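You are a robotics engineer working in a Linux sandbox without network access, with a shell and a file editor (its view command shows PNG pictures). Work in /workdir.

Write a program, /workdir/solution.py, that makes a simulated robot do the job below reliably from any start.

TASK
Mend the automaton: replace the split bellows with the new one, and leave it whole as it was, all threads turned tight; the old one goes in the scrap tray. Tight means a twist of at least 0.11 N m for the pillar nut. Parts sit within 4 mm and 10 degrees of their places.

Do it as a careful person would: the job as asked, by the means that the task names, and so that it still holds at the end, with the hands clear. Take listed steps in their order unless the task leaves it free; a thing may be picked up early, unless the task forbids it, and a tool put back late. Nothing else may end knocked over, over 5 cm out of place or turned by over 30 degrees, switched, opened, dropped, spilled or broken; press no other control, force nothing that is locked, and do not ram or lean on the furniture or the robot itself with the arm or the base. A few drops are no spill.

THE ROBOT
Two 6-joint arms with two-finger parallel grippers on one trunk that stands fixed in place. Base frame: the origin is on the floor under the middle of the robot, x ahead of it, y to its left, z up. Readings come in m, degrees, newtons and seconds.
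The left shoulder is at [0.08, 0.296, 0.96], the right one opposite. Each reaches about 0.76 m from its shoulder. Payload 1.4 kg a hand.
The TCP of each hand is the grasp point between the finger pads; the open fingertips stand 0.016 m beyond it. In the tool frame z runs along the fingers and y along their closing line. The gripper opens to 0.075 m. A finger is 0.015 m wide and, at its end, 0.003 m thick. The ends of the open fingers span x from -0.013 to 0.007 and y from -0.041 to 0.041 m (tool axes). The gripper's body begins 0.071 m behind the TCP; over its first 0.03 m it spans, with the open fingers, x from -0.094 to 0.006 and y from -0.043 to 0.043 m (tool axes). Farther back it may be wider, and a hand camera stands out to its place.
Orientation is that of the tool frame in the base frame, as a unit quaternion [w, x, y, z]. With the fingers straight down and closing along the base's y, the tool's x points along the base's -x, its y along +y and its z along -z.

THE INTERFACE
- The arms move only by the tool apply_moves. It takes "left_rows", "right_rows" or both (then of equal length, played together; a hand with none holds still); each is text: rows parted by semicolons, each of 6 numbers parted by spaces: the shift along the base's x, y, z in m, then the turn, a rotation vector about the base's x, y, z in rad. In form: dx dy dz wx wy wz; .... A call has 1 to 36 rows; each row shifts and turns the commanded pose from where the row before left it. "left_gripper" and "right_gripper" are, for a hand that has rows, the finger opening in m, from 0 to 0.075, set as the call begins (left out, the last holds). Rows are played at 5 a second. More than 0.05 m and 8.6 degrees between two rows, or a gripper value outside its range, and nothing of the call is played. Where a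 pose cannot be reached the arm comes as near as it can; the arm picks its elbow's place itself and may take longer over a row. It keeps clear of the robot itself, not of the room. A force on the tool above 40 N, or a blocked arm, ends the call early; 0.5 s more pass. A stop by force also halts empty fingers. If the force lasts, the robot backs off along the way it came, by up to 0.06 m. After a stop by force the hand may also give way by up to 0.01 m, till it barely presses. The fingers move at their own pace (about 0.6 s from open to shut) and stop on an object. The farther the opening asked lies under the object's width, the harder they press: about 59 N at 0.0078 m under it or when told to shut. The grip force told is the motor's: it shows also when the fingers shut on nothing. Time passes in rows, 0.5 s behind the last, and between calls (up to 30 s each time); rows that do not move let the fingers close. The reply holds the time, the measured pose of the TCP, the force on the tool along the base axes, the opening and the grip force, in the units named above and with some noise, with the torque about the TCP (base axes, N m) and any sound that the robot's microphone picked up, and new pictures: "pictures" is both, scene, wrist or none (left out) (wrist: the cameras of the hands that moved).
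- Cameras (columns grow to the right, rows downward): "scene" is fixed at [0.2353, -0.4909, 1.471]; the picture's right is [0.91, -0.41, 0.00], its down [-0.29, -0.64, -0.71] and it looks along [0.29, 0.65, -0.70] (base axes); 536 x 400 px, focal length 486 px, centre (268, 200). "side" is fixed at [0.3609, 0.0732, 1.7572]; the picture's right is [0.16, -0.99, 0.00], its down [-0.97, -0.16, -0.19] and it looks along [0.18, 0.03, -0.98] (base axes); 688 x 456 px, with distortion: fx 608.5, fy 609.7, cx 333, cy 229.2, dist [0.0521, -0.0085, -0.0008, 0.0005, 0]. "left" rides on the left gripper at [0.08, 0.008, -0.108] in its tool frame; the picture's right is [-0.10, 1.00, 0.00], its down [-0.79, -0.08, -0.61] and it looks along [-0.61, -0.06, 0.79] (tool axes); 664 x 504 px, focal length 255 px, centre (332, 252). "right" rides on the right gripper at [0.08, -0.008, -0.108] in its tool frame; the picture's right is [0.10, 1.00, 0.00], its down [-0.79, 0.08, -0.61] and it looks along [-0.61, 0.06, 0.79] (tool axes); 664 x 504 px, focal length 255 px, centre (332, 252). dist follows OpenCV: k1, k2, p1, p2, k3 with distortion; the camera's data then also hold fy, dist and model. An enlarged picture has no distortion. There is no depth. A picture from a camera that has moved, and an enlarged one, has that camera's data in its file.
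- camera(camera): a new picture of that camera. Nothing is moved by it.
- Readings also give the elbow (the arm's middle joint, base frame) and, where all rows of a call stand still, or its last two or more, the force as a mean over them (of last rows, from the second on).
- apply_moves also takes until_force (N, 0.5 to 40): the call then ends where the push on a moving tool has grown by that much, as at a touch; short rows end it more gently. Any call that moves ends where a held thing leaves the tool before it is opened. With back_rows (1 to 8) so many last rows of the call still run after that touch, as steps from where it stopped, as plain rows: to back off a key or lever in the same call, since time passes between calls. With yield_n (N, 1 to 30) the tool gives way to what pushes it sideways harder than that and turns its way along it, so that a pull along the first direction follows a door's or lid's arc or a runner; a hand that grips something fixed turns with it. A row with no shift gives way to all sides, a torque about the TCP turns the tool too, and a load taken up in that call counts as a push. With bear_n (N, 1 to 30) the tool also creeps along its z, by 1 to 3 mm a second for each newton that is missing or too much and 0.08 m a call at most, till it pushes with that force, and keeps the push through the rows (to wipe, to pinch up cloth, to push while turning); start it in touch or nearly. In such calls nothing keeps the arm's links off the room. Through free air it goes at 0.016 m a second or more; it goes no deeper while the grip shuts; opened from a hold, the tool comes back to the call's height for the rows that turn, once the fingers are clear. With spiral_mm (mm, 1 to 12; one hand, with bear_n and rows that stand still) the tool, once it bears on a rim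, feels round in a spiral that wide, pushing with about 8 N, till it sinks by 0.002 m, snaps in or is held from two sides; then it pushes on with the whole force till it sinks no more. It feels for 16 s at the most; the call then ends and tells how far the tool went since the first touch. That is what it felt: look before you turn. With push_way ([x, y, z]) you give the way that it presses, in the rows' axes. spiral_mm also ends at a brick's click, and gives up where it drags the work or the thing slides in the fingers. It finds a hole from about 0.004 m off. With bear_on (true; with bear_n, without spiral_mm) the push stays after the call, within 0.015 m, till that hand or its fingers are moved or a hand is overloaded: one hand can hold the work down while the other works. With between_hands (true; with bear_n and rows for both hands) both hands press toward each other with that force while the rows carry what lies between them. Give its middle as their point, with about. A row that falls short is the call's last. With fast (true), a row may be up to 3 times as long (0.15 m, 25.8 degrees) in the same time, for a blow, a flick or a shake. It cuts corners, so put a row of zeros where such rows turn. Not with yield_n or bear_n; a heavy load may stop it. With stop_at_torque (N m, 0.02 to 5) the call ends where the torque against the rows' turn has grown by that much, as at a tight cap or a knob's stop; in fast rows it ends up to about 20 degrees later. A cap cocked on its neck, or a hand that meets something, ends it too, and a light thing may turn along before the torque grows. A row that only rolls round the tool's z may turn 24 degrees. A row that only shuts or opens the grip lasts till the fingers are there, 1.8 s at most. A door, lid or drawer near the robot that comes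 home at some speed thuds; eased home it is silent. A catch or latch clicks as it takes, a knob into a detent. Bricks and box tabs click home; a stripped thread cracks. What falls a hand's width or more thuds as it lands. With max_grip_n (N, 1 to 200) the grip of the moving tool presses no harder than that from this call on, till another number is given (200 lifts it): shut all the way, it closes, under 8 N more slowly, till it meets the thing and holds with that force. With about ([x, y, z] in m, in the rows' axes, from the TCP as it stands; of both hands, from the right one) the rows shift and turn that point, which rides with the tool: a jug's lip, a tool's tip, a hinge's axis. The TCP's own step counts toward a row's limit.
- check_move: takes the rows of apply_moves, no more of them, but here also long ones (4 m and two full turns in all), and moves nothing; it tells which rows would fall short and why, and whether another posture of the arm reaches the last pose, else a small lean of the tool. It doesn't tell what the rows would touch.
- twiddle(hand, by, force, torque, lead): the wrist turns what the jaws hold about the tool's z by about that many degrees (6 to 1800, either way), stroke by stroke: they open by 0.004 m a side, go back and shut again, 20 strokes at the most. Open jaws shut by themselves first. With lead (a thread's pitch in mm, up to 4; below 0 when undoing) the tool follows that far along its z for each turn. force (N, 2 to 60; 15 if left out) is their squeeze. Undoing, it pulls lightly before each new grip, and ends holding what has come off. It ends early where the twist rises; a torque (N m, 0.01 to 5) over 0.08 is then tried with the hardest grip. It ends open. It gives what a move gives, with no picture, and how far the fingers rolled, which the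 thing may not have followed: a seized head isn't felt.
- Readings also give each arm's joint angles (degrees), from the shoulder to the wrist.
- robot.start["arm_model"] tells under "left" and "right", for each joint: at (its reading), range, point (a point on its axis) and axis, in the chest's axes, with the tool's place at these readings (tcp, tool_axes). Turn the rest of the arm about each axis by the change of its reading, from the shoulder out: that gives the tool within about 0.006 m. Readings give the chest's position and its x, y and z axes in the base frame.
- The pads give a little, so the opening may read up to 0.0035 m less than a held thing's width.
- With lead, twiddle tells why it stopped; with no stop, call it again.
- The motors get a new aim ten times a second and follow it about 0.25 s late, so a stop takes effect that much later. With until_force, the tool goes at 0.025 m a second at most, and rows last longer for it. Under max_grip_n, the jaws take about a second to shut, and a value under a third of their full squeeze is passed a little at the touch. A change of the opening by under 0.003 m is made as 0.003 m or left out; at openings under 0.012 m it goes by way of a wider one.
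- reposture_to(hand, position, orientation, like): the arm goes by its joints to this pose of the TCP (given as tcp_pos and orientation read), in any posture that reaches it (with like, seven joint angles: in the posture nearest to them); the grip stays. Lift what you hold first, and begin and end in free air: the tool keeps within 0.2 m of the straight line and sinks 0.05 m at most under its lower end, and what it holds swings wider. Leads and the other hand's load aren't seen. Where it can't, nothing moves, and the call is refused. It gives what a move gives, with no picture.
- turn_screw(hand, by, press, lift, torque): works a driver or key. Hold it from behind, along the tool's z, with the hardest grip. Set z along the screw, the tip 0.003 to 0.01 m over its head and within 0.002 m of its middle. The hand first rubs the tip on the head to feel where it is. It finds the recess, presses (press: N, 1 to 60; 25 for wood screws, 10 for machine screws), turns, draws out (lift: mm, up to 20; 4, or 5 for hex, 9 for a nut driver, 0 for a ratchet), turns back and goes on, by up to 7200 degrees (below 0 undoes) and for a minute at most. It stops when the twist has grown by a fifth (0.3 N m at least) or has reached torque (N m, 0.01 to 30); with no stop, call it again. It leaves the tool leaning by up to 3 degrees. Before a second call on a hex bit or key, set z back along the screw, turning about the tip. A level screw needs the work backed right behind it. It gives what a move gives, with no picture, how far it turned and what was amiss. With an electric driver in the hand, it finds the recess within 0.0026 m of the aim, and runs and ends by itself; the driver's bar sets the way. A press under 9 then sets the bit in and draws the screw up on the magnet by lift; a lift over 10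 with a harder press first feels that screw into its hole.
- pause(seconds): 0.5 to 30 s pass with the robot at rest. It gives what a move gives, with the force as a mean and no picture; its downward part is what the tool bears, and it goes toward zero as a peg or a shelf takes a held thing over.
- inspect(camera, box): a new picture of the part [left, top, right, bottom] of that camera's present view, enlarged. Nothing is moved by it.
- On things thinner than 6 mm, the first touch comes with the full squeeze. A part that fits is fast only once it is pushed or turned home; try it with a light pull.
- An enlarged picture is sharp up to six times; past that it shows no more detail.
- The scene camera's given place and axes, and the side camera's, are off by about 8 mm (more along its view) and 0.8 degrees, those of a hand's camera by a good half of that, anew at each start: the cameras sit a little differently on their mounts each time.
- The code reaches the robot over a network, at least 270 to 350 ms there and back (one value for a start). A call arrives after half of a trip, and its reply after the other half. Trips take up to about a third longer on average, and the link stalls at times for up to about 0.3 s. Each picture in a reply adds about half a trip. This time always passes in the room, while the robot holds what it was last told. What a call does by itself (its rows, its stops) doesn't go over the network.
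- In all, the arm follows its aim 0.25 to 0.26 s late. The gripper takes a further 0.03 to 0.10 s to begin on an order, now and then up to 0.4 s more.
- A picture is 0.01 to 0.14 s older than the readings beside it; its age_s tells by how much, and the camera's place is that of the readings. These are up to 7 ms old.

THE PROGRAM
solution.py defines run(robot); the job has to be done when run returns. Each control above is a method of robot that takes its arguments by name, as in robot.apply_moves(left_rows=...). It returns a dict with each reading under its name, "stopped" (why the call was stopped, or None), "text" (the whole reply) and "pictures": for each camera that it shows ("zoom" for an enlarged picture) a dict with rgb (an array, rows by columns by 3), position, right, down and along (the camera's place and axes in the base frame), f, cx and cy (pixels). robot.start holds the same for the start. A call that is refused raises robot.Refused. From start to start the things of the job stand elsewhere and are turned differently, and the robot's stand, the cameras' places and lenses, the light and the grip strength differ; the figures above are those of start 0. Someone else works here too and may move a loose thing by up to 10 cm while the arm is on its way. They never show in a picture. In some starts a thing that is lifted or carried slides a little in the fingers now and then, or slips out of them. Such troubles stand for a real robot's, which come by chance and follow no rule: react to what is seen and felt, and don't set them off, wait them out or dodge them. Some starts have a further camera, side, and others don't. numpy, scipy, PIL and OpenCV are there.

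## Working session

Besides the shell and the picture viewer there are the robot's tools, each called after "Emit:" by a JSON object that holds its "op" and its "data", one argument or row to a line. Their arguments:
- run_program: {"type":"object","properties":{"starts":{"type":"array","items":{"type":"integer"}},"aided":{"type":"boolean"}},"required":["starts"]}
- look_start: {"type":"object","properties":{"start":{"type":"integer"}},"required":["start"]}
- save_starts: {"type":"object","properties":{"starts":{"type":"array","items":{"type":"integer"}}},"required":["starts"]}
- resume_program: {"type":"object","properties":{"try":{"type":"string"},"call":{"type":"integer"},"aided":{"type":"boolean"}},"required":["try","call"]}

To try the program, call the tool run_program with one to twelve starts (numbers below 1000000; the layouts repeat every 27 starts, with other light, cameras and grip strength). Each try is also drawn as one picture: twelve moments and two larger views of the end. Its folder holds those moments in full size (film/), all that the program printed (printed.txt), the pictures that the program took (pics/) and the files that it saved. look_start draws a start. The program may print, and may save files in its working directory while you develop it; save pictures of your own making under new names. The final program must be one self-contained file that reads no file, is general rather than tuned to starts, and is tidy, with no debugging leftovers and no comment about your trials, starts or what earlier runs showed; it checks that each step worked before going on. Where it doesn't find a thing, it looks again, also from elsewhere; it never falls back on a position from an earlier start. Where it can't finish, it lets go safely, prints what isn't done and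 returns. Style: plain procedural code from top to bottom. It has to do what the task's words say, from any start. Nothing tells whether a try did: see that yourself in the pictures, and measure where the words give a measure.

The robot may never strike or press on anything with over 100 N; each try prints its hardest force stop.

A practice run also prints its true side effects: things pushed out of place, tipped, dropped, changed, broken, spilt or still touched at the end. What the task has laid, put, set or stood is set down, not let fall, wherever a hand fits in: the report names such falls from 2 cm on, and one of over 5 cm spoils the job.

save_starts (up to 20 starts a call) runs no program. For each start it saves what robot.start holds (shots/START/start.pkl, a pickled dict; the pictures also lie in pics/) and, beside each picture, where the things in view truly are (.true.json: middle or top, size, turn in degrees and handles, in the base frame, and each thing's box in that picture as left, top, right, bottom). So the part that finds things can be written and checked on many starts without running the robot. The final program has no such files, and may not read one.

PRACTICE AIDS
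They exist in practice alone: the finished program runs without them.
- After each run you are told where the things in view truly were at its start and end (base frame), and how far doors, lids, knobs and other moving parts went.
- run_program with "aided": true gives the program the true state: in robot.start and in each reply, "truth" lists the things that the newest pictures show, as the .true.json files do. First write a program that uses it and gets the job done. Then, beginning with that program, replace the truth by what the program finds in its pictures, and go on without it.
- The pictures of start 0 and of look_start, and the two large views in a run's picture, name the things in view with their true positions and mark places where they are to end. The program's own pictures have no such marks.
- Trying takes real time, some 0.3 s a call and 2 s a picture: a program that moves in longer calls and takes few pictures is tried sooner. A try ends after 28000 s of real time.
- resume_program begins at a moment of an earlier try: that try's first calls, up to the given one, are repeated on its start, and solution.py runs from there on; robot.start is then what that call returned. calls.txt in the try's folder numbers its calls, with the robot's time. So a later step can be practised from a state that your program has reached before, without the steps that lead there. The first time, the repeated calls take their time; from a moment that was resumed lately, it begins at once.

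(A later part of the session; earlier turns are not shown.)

Emit:
{"op": "run_program", "data": {
  "starts": [120,108,113,115,116,117,119,122,123,124,136,138],
  "aided": false
}}

```text
start 120: the program ran to its end; ended at 2367 s after 1232 calls; force stops 0; side effects: none; picture: runs/034_start120/film.png
truly, at the start (base frame, m): great wheel middle [0.538, 0.12, 0.772], turned -90.0 degrees; song pinion middle [0.519, 0.088, 0.774], turned -90.0 degrees; new bellows middle [0.668, 0.172, 0.765], turned -118.0 degrees; top plate middle [0.53, 0.09, 0.809], turned -90.0 degrees; pillar nut middle [0.53, 0.152, 0.811], turned -90.0 degrees; pillar nut middle [0.53, 0.028, 0.811], turned -90.0 degrees; clockwork finch middle [0.531, 0.102, 0.837], turned -90.0 degrees; split bellows middle [0.53, 0.054, 0.789], turned -90.0 degrees; scrap top [0.576, -0.166, 0.744], turned -64.0 degrees; movement bed middle [0.53, 0.09, 0.779], turned -90.0 degrees; finch rest middle [0.558, 0.326, 0.749], turned -74.0 degrees; scrap tray middle [0.576, -0.166, 0.751], turned -64.0 degrees
truly, at the end (base frame, m): great wheel middle [0.538, 0.12, 0.772], turned -90.0 degrees; song pinion middle [0.519, 0.088, 0.774], turned -90.0 degrees; new bellows middle [0.53, 0.053, 0.789], turned -90.0 degrees; top plate middle [0.53, 0.089, 0.809], turned -90.0 degrees; pillar nut middle [0.53, 0.152, 0.811], turned 139.0 degrees; pillar nut middle [0.53, 0.028, 0.811], turned -51.0 degrees; clockwork finch middle [0.532, 0.101, 0.837], turned -90.0 degrees; split bellows middle [0.582, -0.165, 0.769], turned -109.0 degrees; scrap top [0.576, -0.166, 0.744], turned -64.0 degrees; finch rest middle [0.558, 0.326, 0.749], turned -74.0 degrees; movement bed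 middle [0.53, 0.09, 0.779], turned -90.0 degrees; scrap tray middle [0.576, -0.166, 0.751], turned -64.0 degrees
The bellows is changed and both nuts are tight.

start 108: the program ran to its end; ended at 1299 s after 731 calls; force stops 0; side effects: none; picture: runs/034_start108/film.png
truly, at the start (base frame, m): great wheel middle [0.538, 0.17, 0.772], turned -90.0 degrees; song pinion middle [0.519, 0.139, 0.774], turned -90.0 degrees; new bellows middle [0.635, 0.173, 0.765], turned 129.0 degrees; top plate middle [0.53, 0.14, 0.809], turned -90.0 degrees; pillar nut middle [0.53, 0.202, 0.811], turned -90.0 degrees; pillar nut middle [0.53, 0.078, 0.811], turned -90.0 degrees; clockwork finch middle [0.531, 0.152, 0.837], turned -90.0 degrees; split bellows middle [0.53, 0.104, 0.789], turned -90.0 degrees; scrap top [0.476, -0.131, 0.744], turned -54.0 degrees; scrap tray middle [0.476, -0.131, 0.751], turned -54.0 degrees; movement bed middle [0.53, 0.14, 0.779], turned -90.0 degrees; finch rest middle [0.554, 0.423, 0.749], turned -87.0 degrees
truly, at the end (base frame, m): great wheel middle [0.538, 0.169, 0.772], turned -90.0 degrees; song pinion middle [0.519, 0.137, 0.774], turned -90.0 degrees; new bellows middle [0.627, 0.235, 0.762], turned -134.0 degrees; top plate middle [0.401, 0.144, 0.749], turned -90.0 degrees; pillar nut middle [0.536, 0.291, 0.747], turned -26.0 degrees; pillar nut middle [0.509, -0.016, 0.747], turned -145.0 degrees; clockwork finch middle [0.403, 0.156, 0.777], turned -91.0 degrees; split bellows middle [0.482, -0.13, 0.769], turned -98.0 degrees; scrap top [0.476, -0.131, 0.744], turned -54.0 degrees; movement bed middle [0.53, 0.139, 0.779], turned -90.0 degrees; automaton leaflet middle [0.828,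 0.276, 0.873], turned -76.0 degrees; finch rest middle [0.554, 0.423, 0.749], turned -87.0 degrees; scrap tray middle [0.476, -0.131, 0.751], turned -54.0 degrees
Trying again: the left arm was stopped on its way.
Trying again: the left arm was stopped on its way.
Trying again: the left arm was stopped on its way.
Trying again: the left arm was stopped on its way.
Trying again: the left arm was stopped on its way.
Trying again: the left arm was stopped on its way.
Trying again: the left arm was stopped on its way.
Trying again: the left arm was stopped on its way.
Trying again: the left arm was stopped on its way.
Trying again: the left arm was stopped on its way.
Stopped: the left arm was stopped on its way. Not done: put in the new bellows; put back the top plate; screw on the left nut; screw on the right nut; see the finch in its place.
While letting go: the left arm was stopped on its way.
While drawing back: the left arm was stopped on its way.

start 113: the program ran to its end; ended at 2195 s after 1119 calls; force stops 0; side effects: none; picture: runs/034_start113/film.png
truly, at the start (base frame, m): great wheel middle [0.488, 0.12, 0.772], turned -90.0 degrees; song pinion middle [0.469, 0.088, 0.774], turned -90.0 degrees; new bellows middle [0.361, 0.256, 0.765], turned 106.0 degrees; top plate middle [0.48, 0.09, 0.809], turned -90.0 degrees; pillar nut middle [0.48, 0.152, 0.811], turned -90.0 degrees; pillar nut middle [0.48, 0.028, 0.811], turned -90.0 degrees; clockwork finch middle [0.481, 0.102, 0.837], turned -90.0 degrees; split bellows middle [0.48, 0.054, 0.789], turned -90.0 degrees; scrap top [0.492, -0.16, 0.744], turned -101.0 degrees; movement bed middle [0.48, 0.09, 0.779], turned -90.0 degrees; scrap tray middle [0.492, -0.16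, 0.751], turned -101.0 degrees; finch rest middle [0.504, 0.279, 0.749], turned -125.0 degrees
truly, at the end (base frame, m): great wheel middle [0.488, 0.12, 0.772], turned -90.0 degrees; song pinion middle [0.469, 0.089, 0.774], turned -90.0 degrees; new bellows middle [0.479, 0.054, 0.789], turned 90.0 degrees; top plate middle [0.48, 0.09, 0.809], turned -90.0 degrees; pillar nut middle [0.48, 0.152, 0.811], turned 112.0 degrees; pillar nut middle [0.48, 0.028, 0.811], turned 91.0 degrees; clockwork finch middle [0.481, 0.102, 0.837], turned -91.0 degrees; split bellows middle [0.495, -0.158, 0.769], turned -116.0 degrees; scrap top [0.492, -0.16, 0.744], turned -101.0 degrees; finch rest middle [0.504, 0.279, 0.749], turned -125.0 degrees; scrap tray middle [0.492, -0.16, 0.751], turned -101.0 degrees; movement bed middle [0.48, 0.09, 0.779], turned -90.0 degrees
The bellows is changed and both nuts are tight.

start 115: the program ran to its end; ended at 2328 s after 1241 calls; force stops 0; side effects: none; picture: runs/034_start115/film.png
truly, at the start (base frame, m): great wheel middle [0.538, 0.12, 0.772], turned -90.0 degrees; song pinion middle [0.519, 0.088, 0.774], turned -90.0 degrees; new bellows middle [0.592, 0.312, 0.765], turned -82.0 degrees; top plate middle [0.53, 0.09, 0.809], turned -90.0 degrees; pillar nut middle [0.53, 0.152, 0.811], turned -90.0 degrees; pillar nut middle [0.53, 0.028, 0.811], turned -90.0 degrees; clockwork finch middle [0.531, 0.102, 0.837], turned -90.0 degrees; split bellows middle [0.53, 0.054, 0.789], turned -90.0 degrees; scrap top [0.44, -0.134, 0.744], turned -113.0 degrees; scrap tray middle [0.44, -0.134, 0.751], turned -113.0 degrees; finch rest middle [0.511, 0.305, 0.749], turned -105.0 degrees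; movement bed middle [0.53, 0.09, 0.779], turned -90.0 degrees
truly, at the end (base frame, m): great wheel middle [0.538, 0.119, 0.772], turned -90.0 degrees; song pinion middle [0.519, 0.088, 0.774], turned -90.0 degrees; new bellows middle [0.53, 0.053, 0.789], turned -90.0 degrees; top plate middle [0.531, 0.089, 0.809], turned -90.0 degrees; pillar nut middle [0.53, 0.151, 0.811], turned 173.0 degrees; pillar nut middle [0.53, 0.027, 0.811], turned -173.0 degrees; clockwork finch middle [0.532, 0.101, 0.837], turned -87.0 degrees; split bellows middle [0.444, -0.132, 0.769], turned -97.0 degrees; scrap top [0.44, -0.134, 0.744], turned -113.0 degrees; finch rest middle [0.511, 0.305, 0.749], turned -105.0 degrees; scrap tray middle [0.44, -0.134, 0.751], turned -113.0 degrees; movement bed middle [0.53, 0.089, 0.779], turned -90.0 degrees
The bellows is changed and both nuts are tight.

start 116: the program ran to its end; ended at 1945 s after 965 calls; force stops 0; side effects: none; picture: runs/034_start116/film.png
truly, at the start (base frame, m): great wheel middle [0.438, 0.12, 0.772], turned -90.0 degrees; song pinion middle [0.419, 0.089, 0.774], turned -90.0 degrees; new bellows middle [0.503, 0.235, 0.765], turned 11.0 degrees; top plate middle [0.43, 0.09, 0.809], turned -90.0 degrees; pillar nut middle [0.43, 0.152, 0.811], turned -90.0 degrees; pillar nut middle [0.43, 0.028, 0.811], turned -90.0 degrees; clockwork finch middle [0.431, 0.102, 0.837], turned -90.0 degrees; split bellows middle [0.43, 0.054, 0.789], turned -90.0 degrees; scrap top [0.521, -0.211, 0.744], turned -66.0 degrees; finch rest middle [0.381, 0.249, 0.749], turned -121.0 degrees; movement bed middle [0.43, 0.09, 0.779], turned -90.0 degrees; scrap tray middle [0.521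, -0.211, 0.751], turned -66.0 degrees
truly, at the end (base frame, m): great wheel middle [0.437, 0.12, 0.772], turned -90.0 degrees; song pinion middle [0.418, 0.089, 0.774], turned -90.0 degrees; new bellows middle [0.43, 0.054, 0.789], turned -90.0 degrees; top plate middle [0.43, 0.09, 0.809], turned -90.0 degrees; pillar nut middle [0.43, 0.152, 0.811], turned 100.0 degrees; pillar nut middle [0.429, 0.028, 0.811], turned 68.0 degrees; clockwork finch middle [0.431, 0.102, 0.837], turned -90.0 degrees; split bellows middle [0.524, -0.211, 0.769], turned -126.0 degrees; scrap top [0.521, -0.211, 0.744], turned -66.0 degrees; finch rest middle [0.381, 0.249, 0.749], turned -121.0 degrees; scrap tray middle [0.521, -0.211, 0.751], turned -66.0 degrees; movement bed middle [0.429, 0.09, 0.779], turned -90.0 degrees
The bellows is changed and both nuts are tight.

start 117: the program ran to its end; ended at 2472 s after 1267 calls; force stops 0; side effects: none; picture: runs/034_start117/film.png
truly, at the start (base frame, m): great wheel middle [0.538, 0.07, 0.772], turned -90.0 degrees; song pinion middle [0.519, 0.039, 0.774], turned -90.0 degrees; new bellows middle [0.573, 0.282, 0.765], turned -100.0 degrees; top plate middle [0.53, 0.04, 0.809], turned -90.0 degrees; pillar nut middle [0.53, 0.102, 0.811], turned -90.0 degrees; pillar nut middle [0.53, -0.022, 0.811], turned -90.0 degrees; clockwork finch middle [0.531, 0.052, 0.837], turned -90.0 degrees; split bellows middle [0.53, 0.004, 0.789], turned -90.0 degrees; scrap top [0.431, -0.141, 0.744], turned -78.0 degrees; scrap tray middle [0.431, -0.141, 0.751], turned -78.0 degrees; finch rest middle [0.422, 0.129, 0.749], turned -96.0 degrees; movement bed middle [0.53, 0.04, 0.779], turned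 -90.0 degrees
truly, at the end (base frame, m): great wheel middle [0.538, 0.07, 0.772], turned -90.0 degrees; song pinion middle [0.519, 0.038, 0.774], turned -90.0 degrees; new bellows middle [0.53, 0.004, 0.789], turned -89.0 degrees; top plate middle [0.53, 0.039, 0.809], turned -90.0 degrees; pillar nut middle [0.53, 0.102, 0.811], turned 138.0 degrees; pillar nut middle [0.531, -0.022, 0.811], turned 53.0 degrees; clockwork finch middle [0.531, 0.051, 0.837], turned -88.0 degrees; split bellows middle [0.434, -0.141, 0.769], turned -94.0 degrees; scrap top [0.431, -0.141, 0.744], turned -78.0 degrees; scrap tray middle [0.431, -0.141, 0.751], turned -78.0 degrees; finch rest middle [0.422, 0.129, 0.749], turned -96.0 degrees; movement bed middle [0.53, 0.04, 0.779], turned -90.0 degrees
The bellows is changed and both nuts are tight.

start 119: the program ran to its end; ended at 2184 s after 1130 calls; force stops 0; side effects: none; picture: runs/034_start119/film.png
truly, at the start (base frame, m): great wheel middle [0.538, 0.12, 0.772], turned -90.0 degrees; song pinion middle [0.519, 0.088, 0.774], turned -90.0 degrees; new bellows middle [0.554, 0.278, 0.765], turned -132.0 degrees; top plate middle [0.53, 0.09, 0.809], turned -90.0 degrees; pillar nut middle [0.53, 0.152, 0.811], turned -90.0 degrees; pillar nut middle [0.53, 0.028, 0.811], turned -90.0 degrees; clockwork finch middle [0.531, 0.102, 0.837], turned -90.0 degrees; split bellows middle [0.53, 0.054, 0.789], turned -90.0 degrees; scrap top [0.461, -0.136, 0.744], turned -103.0 degrees; finch rest middle [0.368, 0.216, 0.749], turned -94.0 degrees; scrap tray middle [0.461, -0.136, 0.751], turned -103.0 degrees; movement bed middle [0.53, 0.09, 0.779], turned -90.0 degrees
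truly, at the end (base frame, m): great wheel middle [0.538, 0.12, 0.772], turned -90.0 degrees; song pinion middle [0.52, 0.088, 0.774], turned -90.0 degrees; new bellows middle [0.53, 0.054, 0.789], turned -90.0 degrees; top plate middle [0.531, 0.089, 0.809], turned -90.0 degrees; pillar nut middle [0.53, 0.152, 0.811], turned 161.0 degrees; pillar nut middle [0.531, 0.028, 0.811], turned 102.0 degrees; clockwork finch middle [0.532, 0.101, 0.837], turned -86.0 degrees; split bellows middle [0.465, -0.135, 0.769], turned -103.0 degrees; scrap top [0.461, -0.136, 0.744], turned -103.0 degrees; finch rest middle [0.368, 0.216, 0.749], turned -94.0 degrees; scrap tray middle [0.461, -0.136, 0.751], turned -103.0 degrees; movement bed middle [0.531, 0.09, 0.779], turned -90.0 degrees
Trying again: the left nut is not where it was.
The bellows is changed and both nuts are tight.

start 122: the program ran to its end; ended at 2411 s after 1238 calls; force stops 0; side effects: none; picture: runs/034_start122/film.png
truly, at the start (base frame, m): great wheel middle [0.538, 0.12, 0.772], turned -90.0 degrees; song pinion middle [0.519, 0.088, 0.774], turned -90.0 degrees; new bellows middle [0.425, 0.155, 0.765], turned -8.0 degrees; top plate middle [0.53, 0.09, 0.809], turned -90.0 degrees; pillar nut middle [0.53, 0.152, 0.811], turned -90.0 degrees; pillar nut middle [0.53, 0.028, 0.811], turned -90.0 degrees; clockwork finch middle [0.531, 0.102, 0.837], turned -90.0 degrees; split bellows middle [0.53, 0.054, 0.789], turned -90.0 degrees; scrap top [0.537, -0.128, 0.744], turned -88.0 degrees; scrap tray middle [0.537, -0.128, 0.751], turned -88.0 degrees; finch rest middle [0.502, 0.367, 0.749], turned -72.0 degrees; movement bed middle [0.53, 0.09, 0.779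], turned -90.0 degrees
truly, at the end (base frame, m): great wheel middle [0.537, 0.12, 0.772], turned -90.0 degrees; song pinion middle [0.518, 0.088, 0.774], turned -90.0 degrees; new bellows middle [0.529, 0.054, 0.789], turned -89.0 degrees; top plate middle [0.457, 0.201, 0.759], turned -95.0 degrees; pillar nut middle [0.516, 0.24, 0.747], turned 180.0 degrees; pillar nut middle [0.451, -0.046, 0.747], turned 29.0 degrees; clockwork finch middle [0.443, 0.214, 0.783], turned -95.0 degrees; split bellows middle [0.541, -0.127, 0.769], turned -118.0 degrees; scrap top [0.537, -0.128, 0.744], turned -88.0 degrees; finch rest middle [0.502, 0.367, 0.749], turned -72.0 degrees; scrap tray middle [0.537, -0.128, 0.751], turned -88.0 degrees; movement bed middle [0.529, 0.09, 0.779], turned -90.0 degrees
Trying again: the plate has slipped out of the fingers.
Trying again: the plate can't be found.
Trying again: the plate can't be found.
Trying again: the plate can't be found.
Trying again: the plate can't be found.
Stopped: the plate can't be found. Not done: put back the top plate; screw on the left nut; screw on the right nut; see the finch in its place.

start 123: the program ran to its end; ended at 1768 s after 867 calls; force stops 0; side effects: none; picture: runs/034_start123/film.png
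truly, at the start (base frame, m): great wheel middle [0.438, 0.07, 0.772], turned -90.0 degrees; song pinion middle [0.419, 0.038, 0.774], turned -90.0 degrees; new bellows middle [0.489, 0.236, 0.765], turned 23.0 degrees; top plate middle [0.43, 0.04, 0.809], turned -90.0 degrees; pillar nut middle [0.43, 0.102, 0.811], turned -90.0 degrees; pillar nut middle [0.43, -0.022, 0.811], turned -90.0 degrees; clockwork finch middle [0.431, 0.052, 0.837], turned -90.0 degrees; split bellows middle [0.43, 0.004, 0.789], turned -90.0 degrees; scrap top [0.416, -0.211, 0.744], turned -57.0 degrees; scrap tray middle [0.416, -0.211, 0.751], turned -57.0 degrees; finch rest middle [0.333, 0.2, 0.749], turned -73.0 degrees; movement bed middle [0.43, 0.04, 0.779], turned -90.0 degrees
truly, at the end (base frame, m): great wheel middle [0.436, 0.069, 0.772], turned -90.0 degrees; song pinion middle [0.417, 0.038, 0.774], turned -90.0 degrees; new bellows middle [0.428, 0.003, 0.789], turned -90.0 degrees; top plate middle [0.429, 0.04, 0.809], turned -90.0 degrees; pillar nut middle [0.428, 0.101, 0.811], turned 77.0 degrees; pillar nut middle [0.428, -0.023, 0.811], turned 65.0 degrees; clockwork finch middle [0.43, 0.052, 0.837], turned -89.0 degrees; split bellows middle [0.419, -0.21, 0.769], turned -117.0 degrees; scrap top [0.416, -0.211, 0.744], turned -57.0 degrees; finch rest middle [0.333, 0.2, 0.749], turned -73.0 degrees; scrap tray middle [0.416, -0.211, 0.751], turned -57.0 degrees; movement bed middle [0.428, 0.039, 0.779], turned -90.0 degrees
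The bellows is changed and both nuts are tight.

start 124: the program ran to its end; ended at 2142 s after 1123 calls; force stops 0; side effects: none; picture: runs/034_start124/film.png
truly, at the start (base frame, m): great wheel middle [0.488, 0.07, 0.772], turned -90.0 degrees; song pinion middle [0.469, 0.039, 0.774], turned -90.0 degrees; new bellows middle [0.554, 0.184, 0.765], turned 12.0 degrees; top plate middle [0.48, 0.04, 0.809], turned -90.0 degrees; pillar nut middle [0.48, 0.102, 0.811], turned -90.0 degrees; pillar nut middle [0.48, -0.022, 0.811], turned -90.0 degrees; clockwork finch middle [0.481, 0.052, 0.837], turned -90.0 degrees; split bellows middle [0.48, 0.004, 0.789], turned -90.0 degrees; scrap top [0.374, -0.265, 0.744], turned -129.0 degrees; movement bed middle [0.48, 0.04, 0.779], turned -90.0 degrees; finch rest middle [0.472, 0.285, 0.749], turned -117.0 degrees; scrap tray middle [0.374, -0.265, 0.751], turned -129.0 degrees
truly, at the end (base frame, m): great wheel middle [0.488, 0.07, 0.772], turned -90.0 degrees; song pinion middle [0.469, 0.038, 0.774], turned -90.0 degrees; new bellows middle [0.479, 0.004, 0.789], turned -89.0 degrees; top plate middle [0.48, 0.039, 0.809], turned -90.0 degrees; pillar nut middle [0.48, 0.102, 0.811], turned 97.0 degrees; pillar nut middle [0.479, -0.022, 0.811], turned 37.0 degrees; clockwork finch middle [0.481, 0.051, 0.837], turned -90.0 degrees; split bellows middle [0.377, -0.262, 0.769], turned -113.0 degrees; scrap top [0.374, -0.265, 0.744], turned -129.0 degrees; scrap tray middle [0.374, -0.265, 0.751], turned -129.0 degrees; finch rest middle [0.472, 0.285, 0.749], turned -117.0 degrees; movement bed middle [0.48, 0.04, 0.779], turned -90.0 degrees
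Trying again: the left arm was stopped on its way.
Trying again: the plate has slipped out of the fingers.
The bellows is changed and both nuts are tight.

start 136: the program ran to its end; ended at 2001 s after 1085 calls; force stops 0; side effects: none; picture: runs/034_start136/film.png
truly, at the start (base frame, m): great wheel middle [0.438, 0.07, 0.772], turned -90.0 degrees; song pinion middle [0.419, 0.038, 0.774], turned -90.0 degrees; new bellows middle [0.566, -0.008, 0.765], turned 123.0 degrees; top plate middle [0.43, 0.04, 0.809], turned -90.0 degrees; pillar nut middle [0.43, 0.102, 0.811], turned -90.0 degrees; pillar nut middle [0.43, -0.022, 0.811], turned -90.0 degrees; clockwork finch middle [0.431, 0.052, 0.837], turned -90.0 degrees; split bellows middle [0.43, 0.004, 0.789], turned -90.0 degrees; scrap top [0.48, -0.212, 0.744], turned -68.0 degrees; movement bed middle [0.43, 0.04, 0.779], turned -90.0 degrees; finch rest middle [0.399, 0.261, 0.749], turned -116.0 degrees; scrap tray middle [0.48, -0.212, 0.751], turned -68.0 degrees
truly, at the end (base frame, m): great wheel middle [0.437, 0.07, 0.772], turned -90.0 degrees; song pinion middle [0.418, 0.038, 0.774], turned -90.0 degrees; new bellows middle [0.43, 0.004, 0.789], turned 90.0 degrees; top plate middle [0.43, 0.04, 0.809], turned -90.0 degrees; pillar nut middle [0.429, 0.102, 0.811], turned 114.0 degrees; pillar nut middle [0.429, -0.022, 0.811], turned 37.0 degrees; clockwork finch middle [0.431, 0.052, 0.837], turned -89.0 degrees; split bellows middle [0.484, -0.212, 0.769], turned -128.0 degrees; scrap top [0.48, -0.212, 0.744], turned -68.0 degrees; finch rest middle [0.399, 0.261, 0.749], turned -116.0 degrees; scrap tray middle [0.48, -0.212, 0.751], turned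 -68.0 degrees; movement bed middle [0.429, 0.04, 0.779], turned -90.0 degrees
The bellows is changed and both nuts are tight.

start 138: the program ran to its end; ended at 2252 s after 1125 calls; force stops 0; side effects: none; picture: runs/034_start138/film.png
truly, at the start (base frame, m): great wheel middle [0.438, 0.17, 0.772], turned -90.0 degrees; song pinion middle [0.419, 0.138, 0.774], turned -90.0 degrees; new bellows middle [0.567, 0.299, 0.765], turned 65.0 degrees; top plate middle [0.43, 0.14, 0.809], turned -90.0 degrees; pillar nut middle [0.43, 0.202, 0.811], turned -90.0 degrees; pillar nut middle [0.43, 0.078, 0.811], turned -90.0 degrees; clockwork finch middle [0.431, 0.152, 0.837], turned -90.0 degrees; split bellows middle [0.43, 0.104, 0.789], turned -90.0 degrees; scrap top [0.355, -0.166, 0.744], turned -65.0 degrees; scrap tray middle [0.355, -0.166, 0.751], turned -65.0 degrees; finch rest middle [0.329, 0.31, 0.749], turned -92.0 degrees; movement bed middle [0.43, 0.14, 0.779], turned -90.0 degrees
truly, at the end (base frame, m): great wheel middle [0.434, 0.168, 0.772], turned -92.0 degrees; song pinion middle [0.414, 0.137, 0.774], turned -92.0 degrees; new bellows middle [0.423, 0.102, 0.789], turned 89.0 degrees; top plate middle [0.424, 0.137, 0.809], turned -92.0 degrees; pillar nut middle [0.427, 0.2, 0.811], turned 79.0 degrees; pillar nut middle [0.422, 0.076, 0.811], turned 14.0 degrees; clockwork finch middle [0.426, 0.149, 0.837], turned -92.0 degrees; split bellows middle [0.36, -0.165, 0.769], turned -109.0 degrees; scrap top [0.355, -0.166, 0.744], turned -65.0 degrees; finch rest middle [0.329, 0.31, 0.749], turned -92.0 degrees; scrap tray middle [0.355, -0.166, 0.751], turned -65.0 degrees; movement bed middle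 [0.424, 0.138, 0.779], turned -92.0 degrees
Trying again: the left nut has slipped out of the fingers.
Trying again: the right nut can't be turned.
Trying again: the right nut can't be turned.
Trying again: the right nut is stuck.
The bellows is changed and both nuts are tight.
```

```bash
cd /workdir && wc -l src/*.py && ls runs | tail -30
```

```text
  184 src/a_geometry.py
  172 src/b_models.py
  238 src/c_vision.py
  172 src/d_arm.py
  252 src/e_sight.py
  543 src/f_moves.py
  262 src/g_job.py
 1823 total
028_start109
028_start110
028_start111
028_start112
028_start114
028_start118
028_start120
028_start121
028_start125
028_start126
028_start127
029_start120
030_start120
031_start118
031_start120
031_start127
032_start120
033_start120
034_start108
034_start113
034_start115
034_start116
034_start117
034_start119
034_start120
034_start122
034_start123
034_start124
034_start136
034_start138
```

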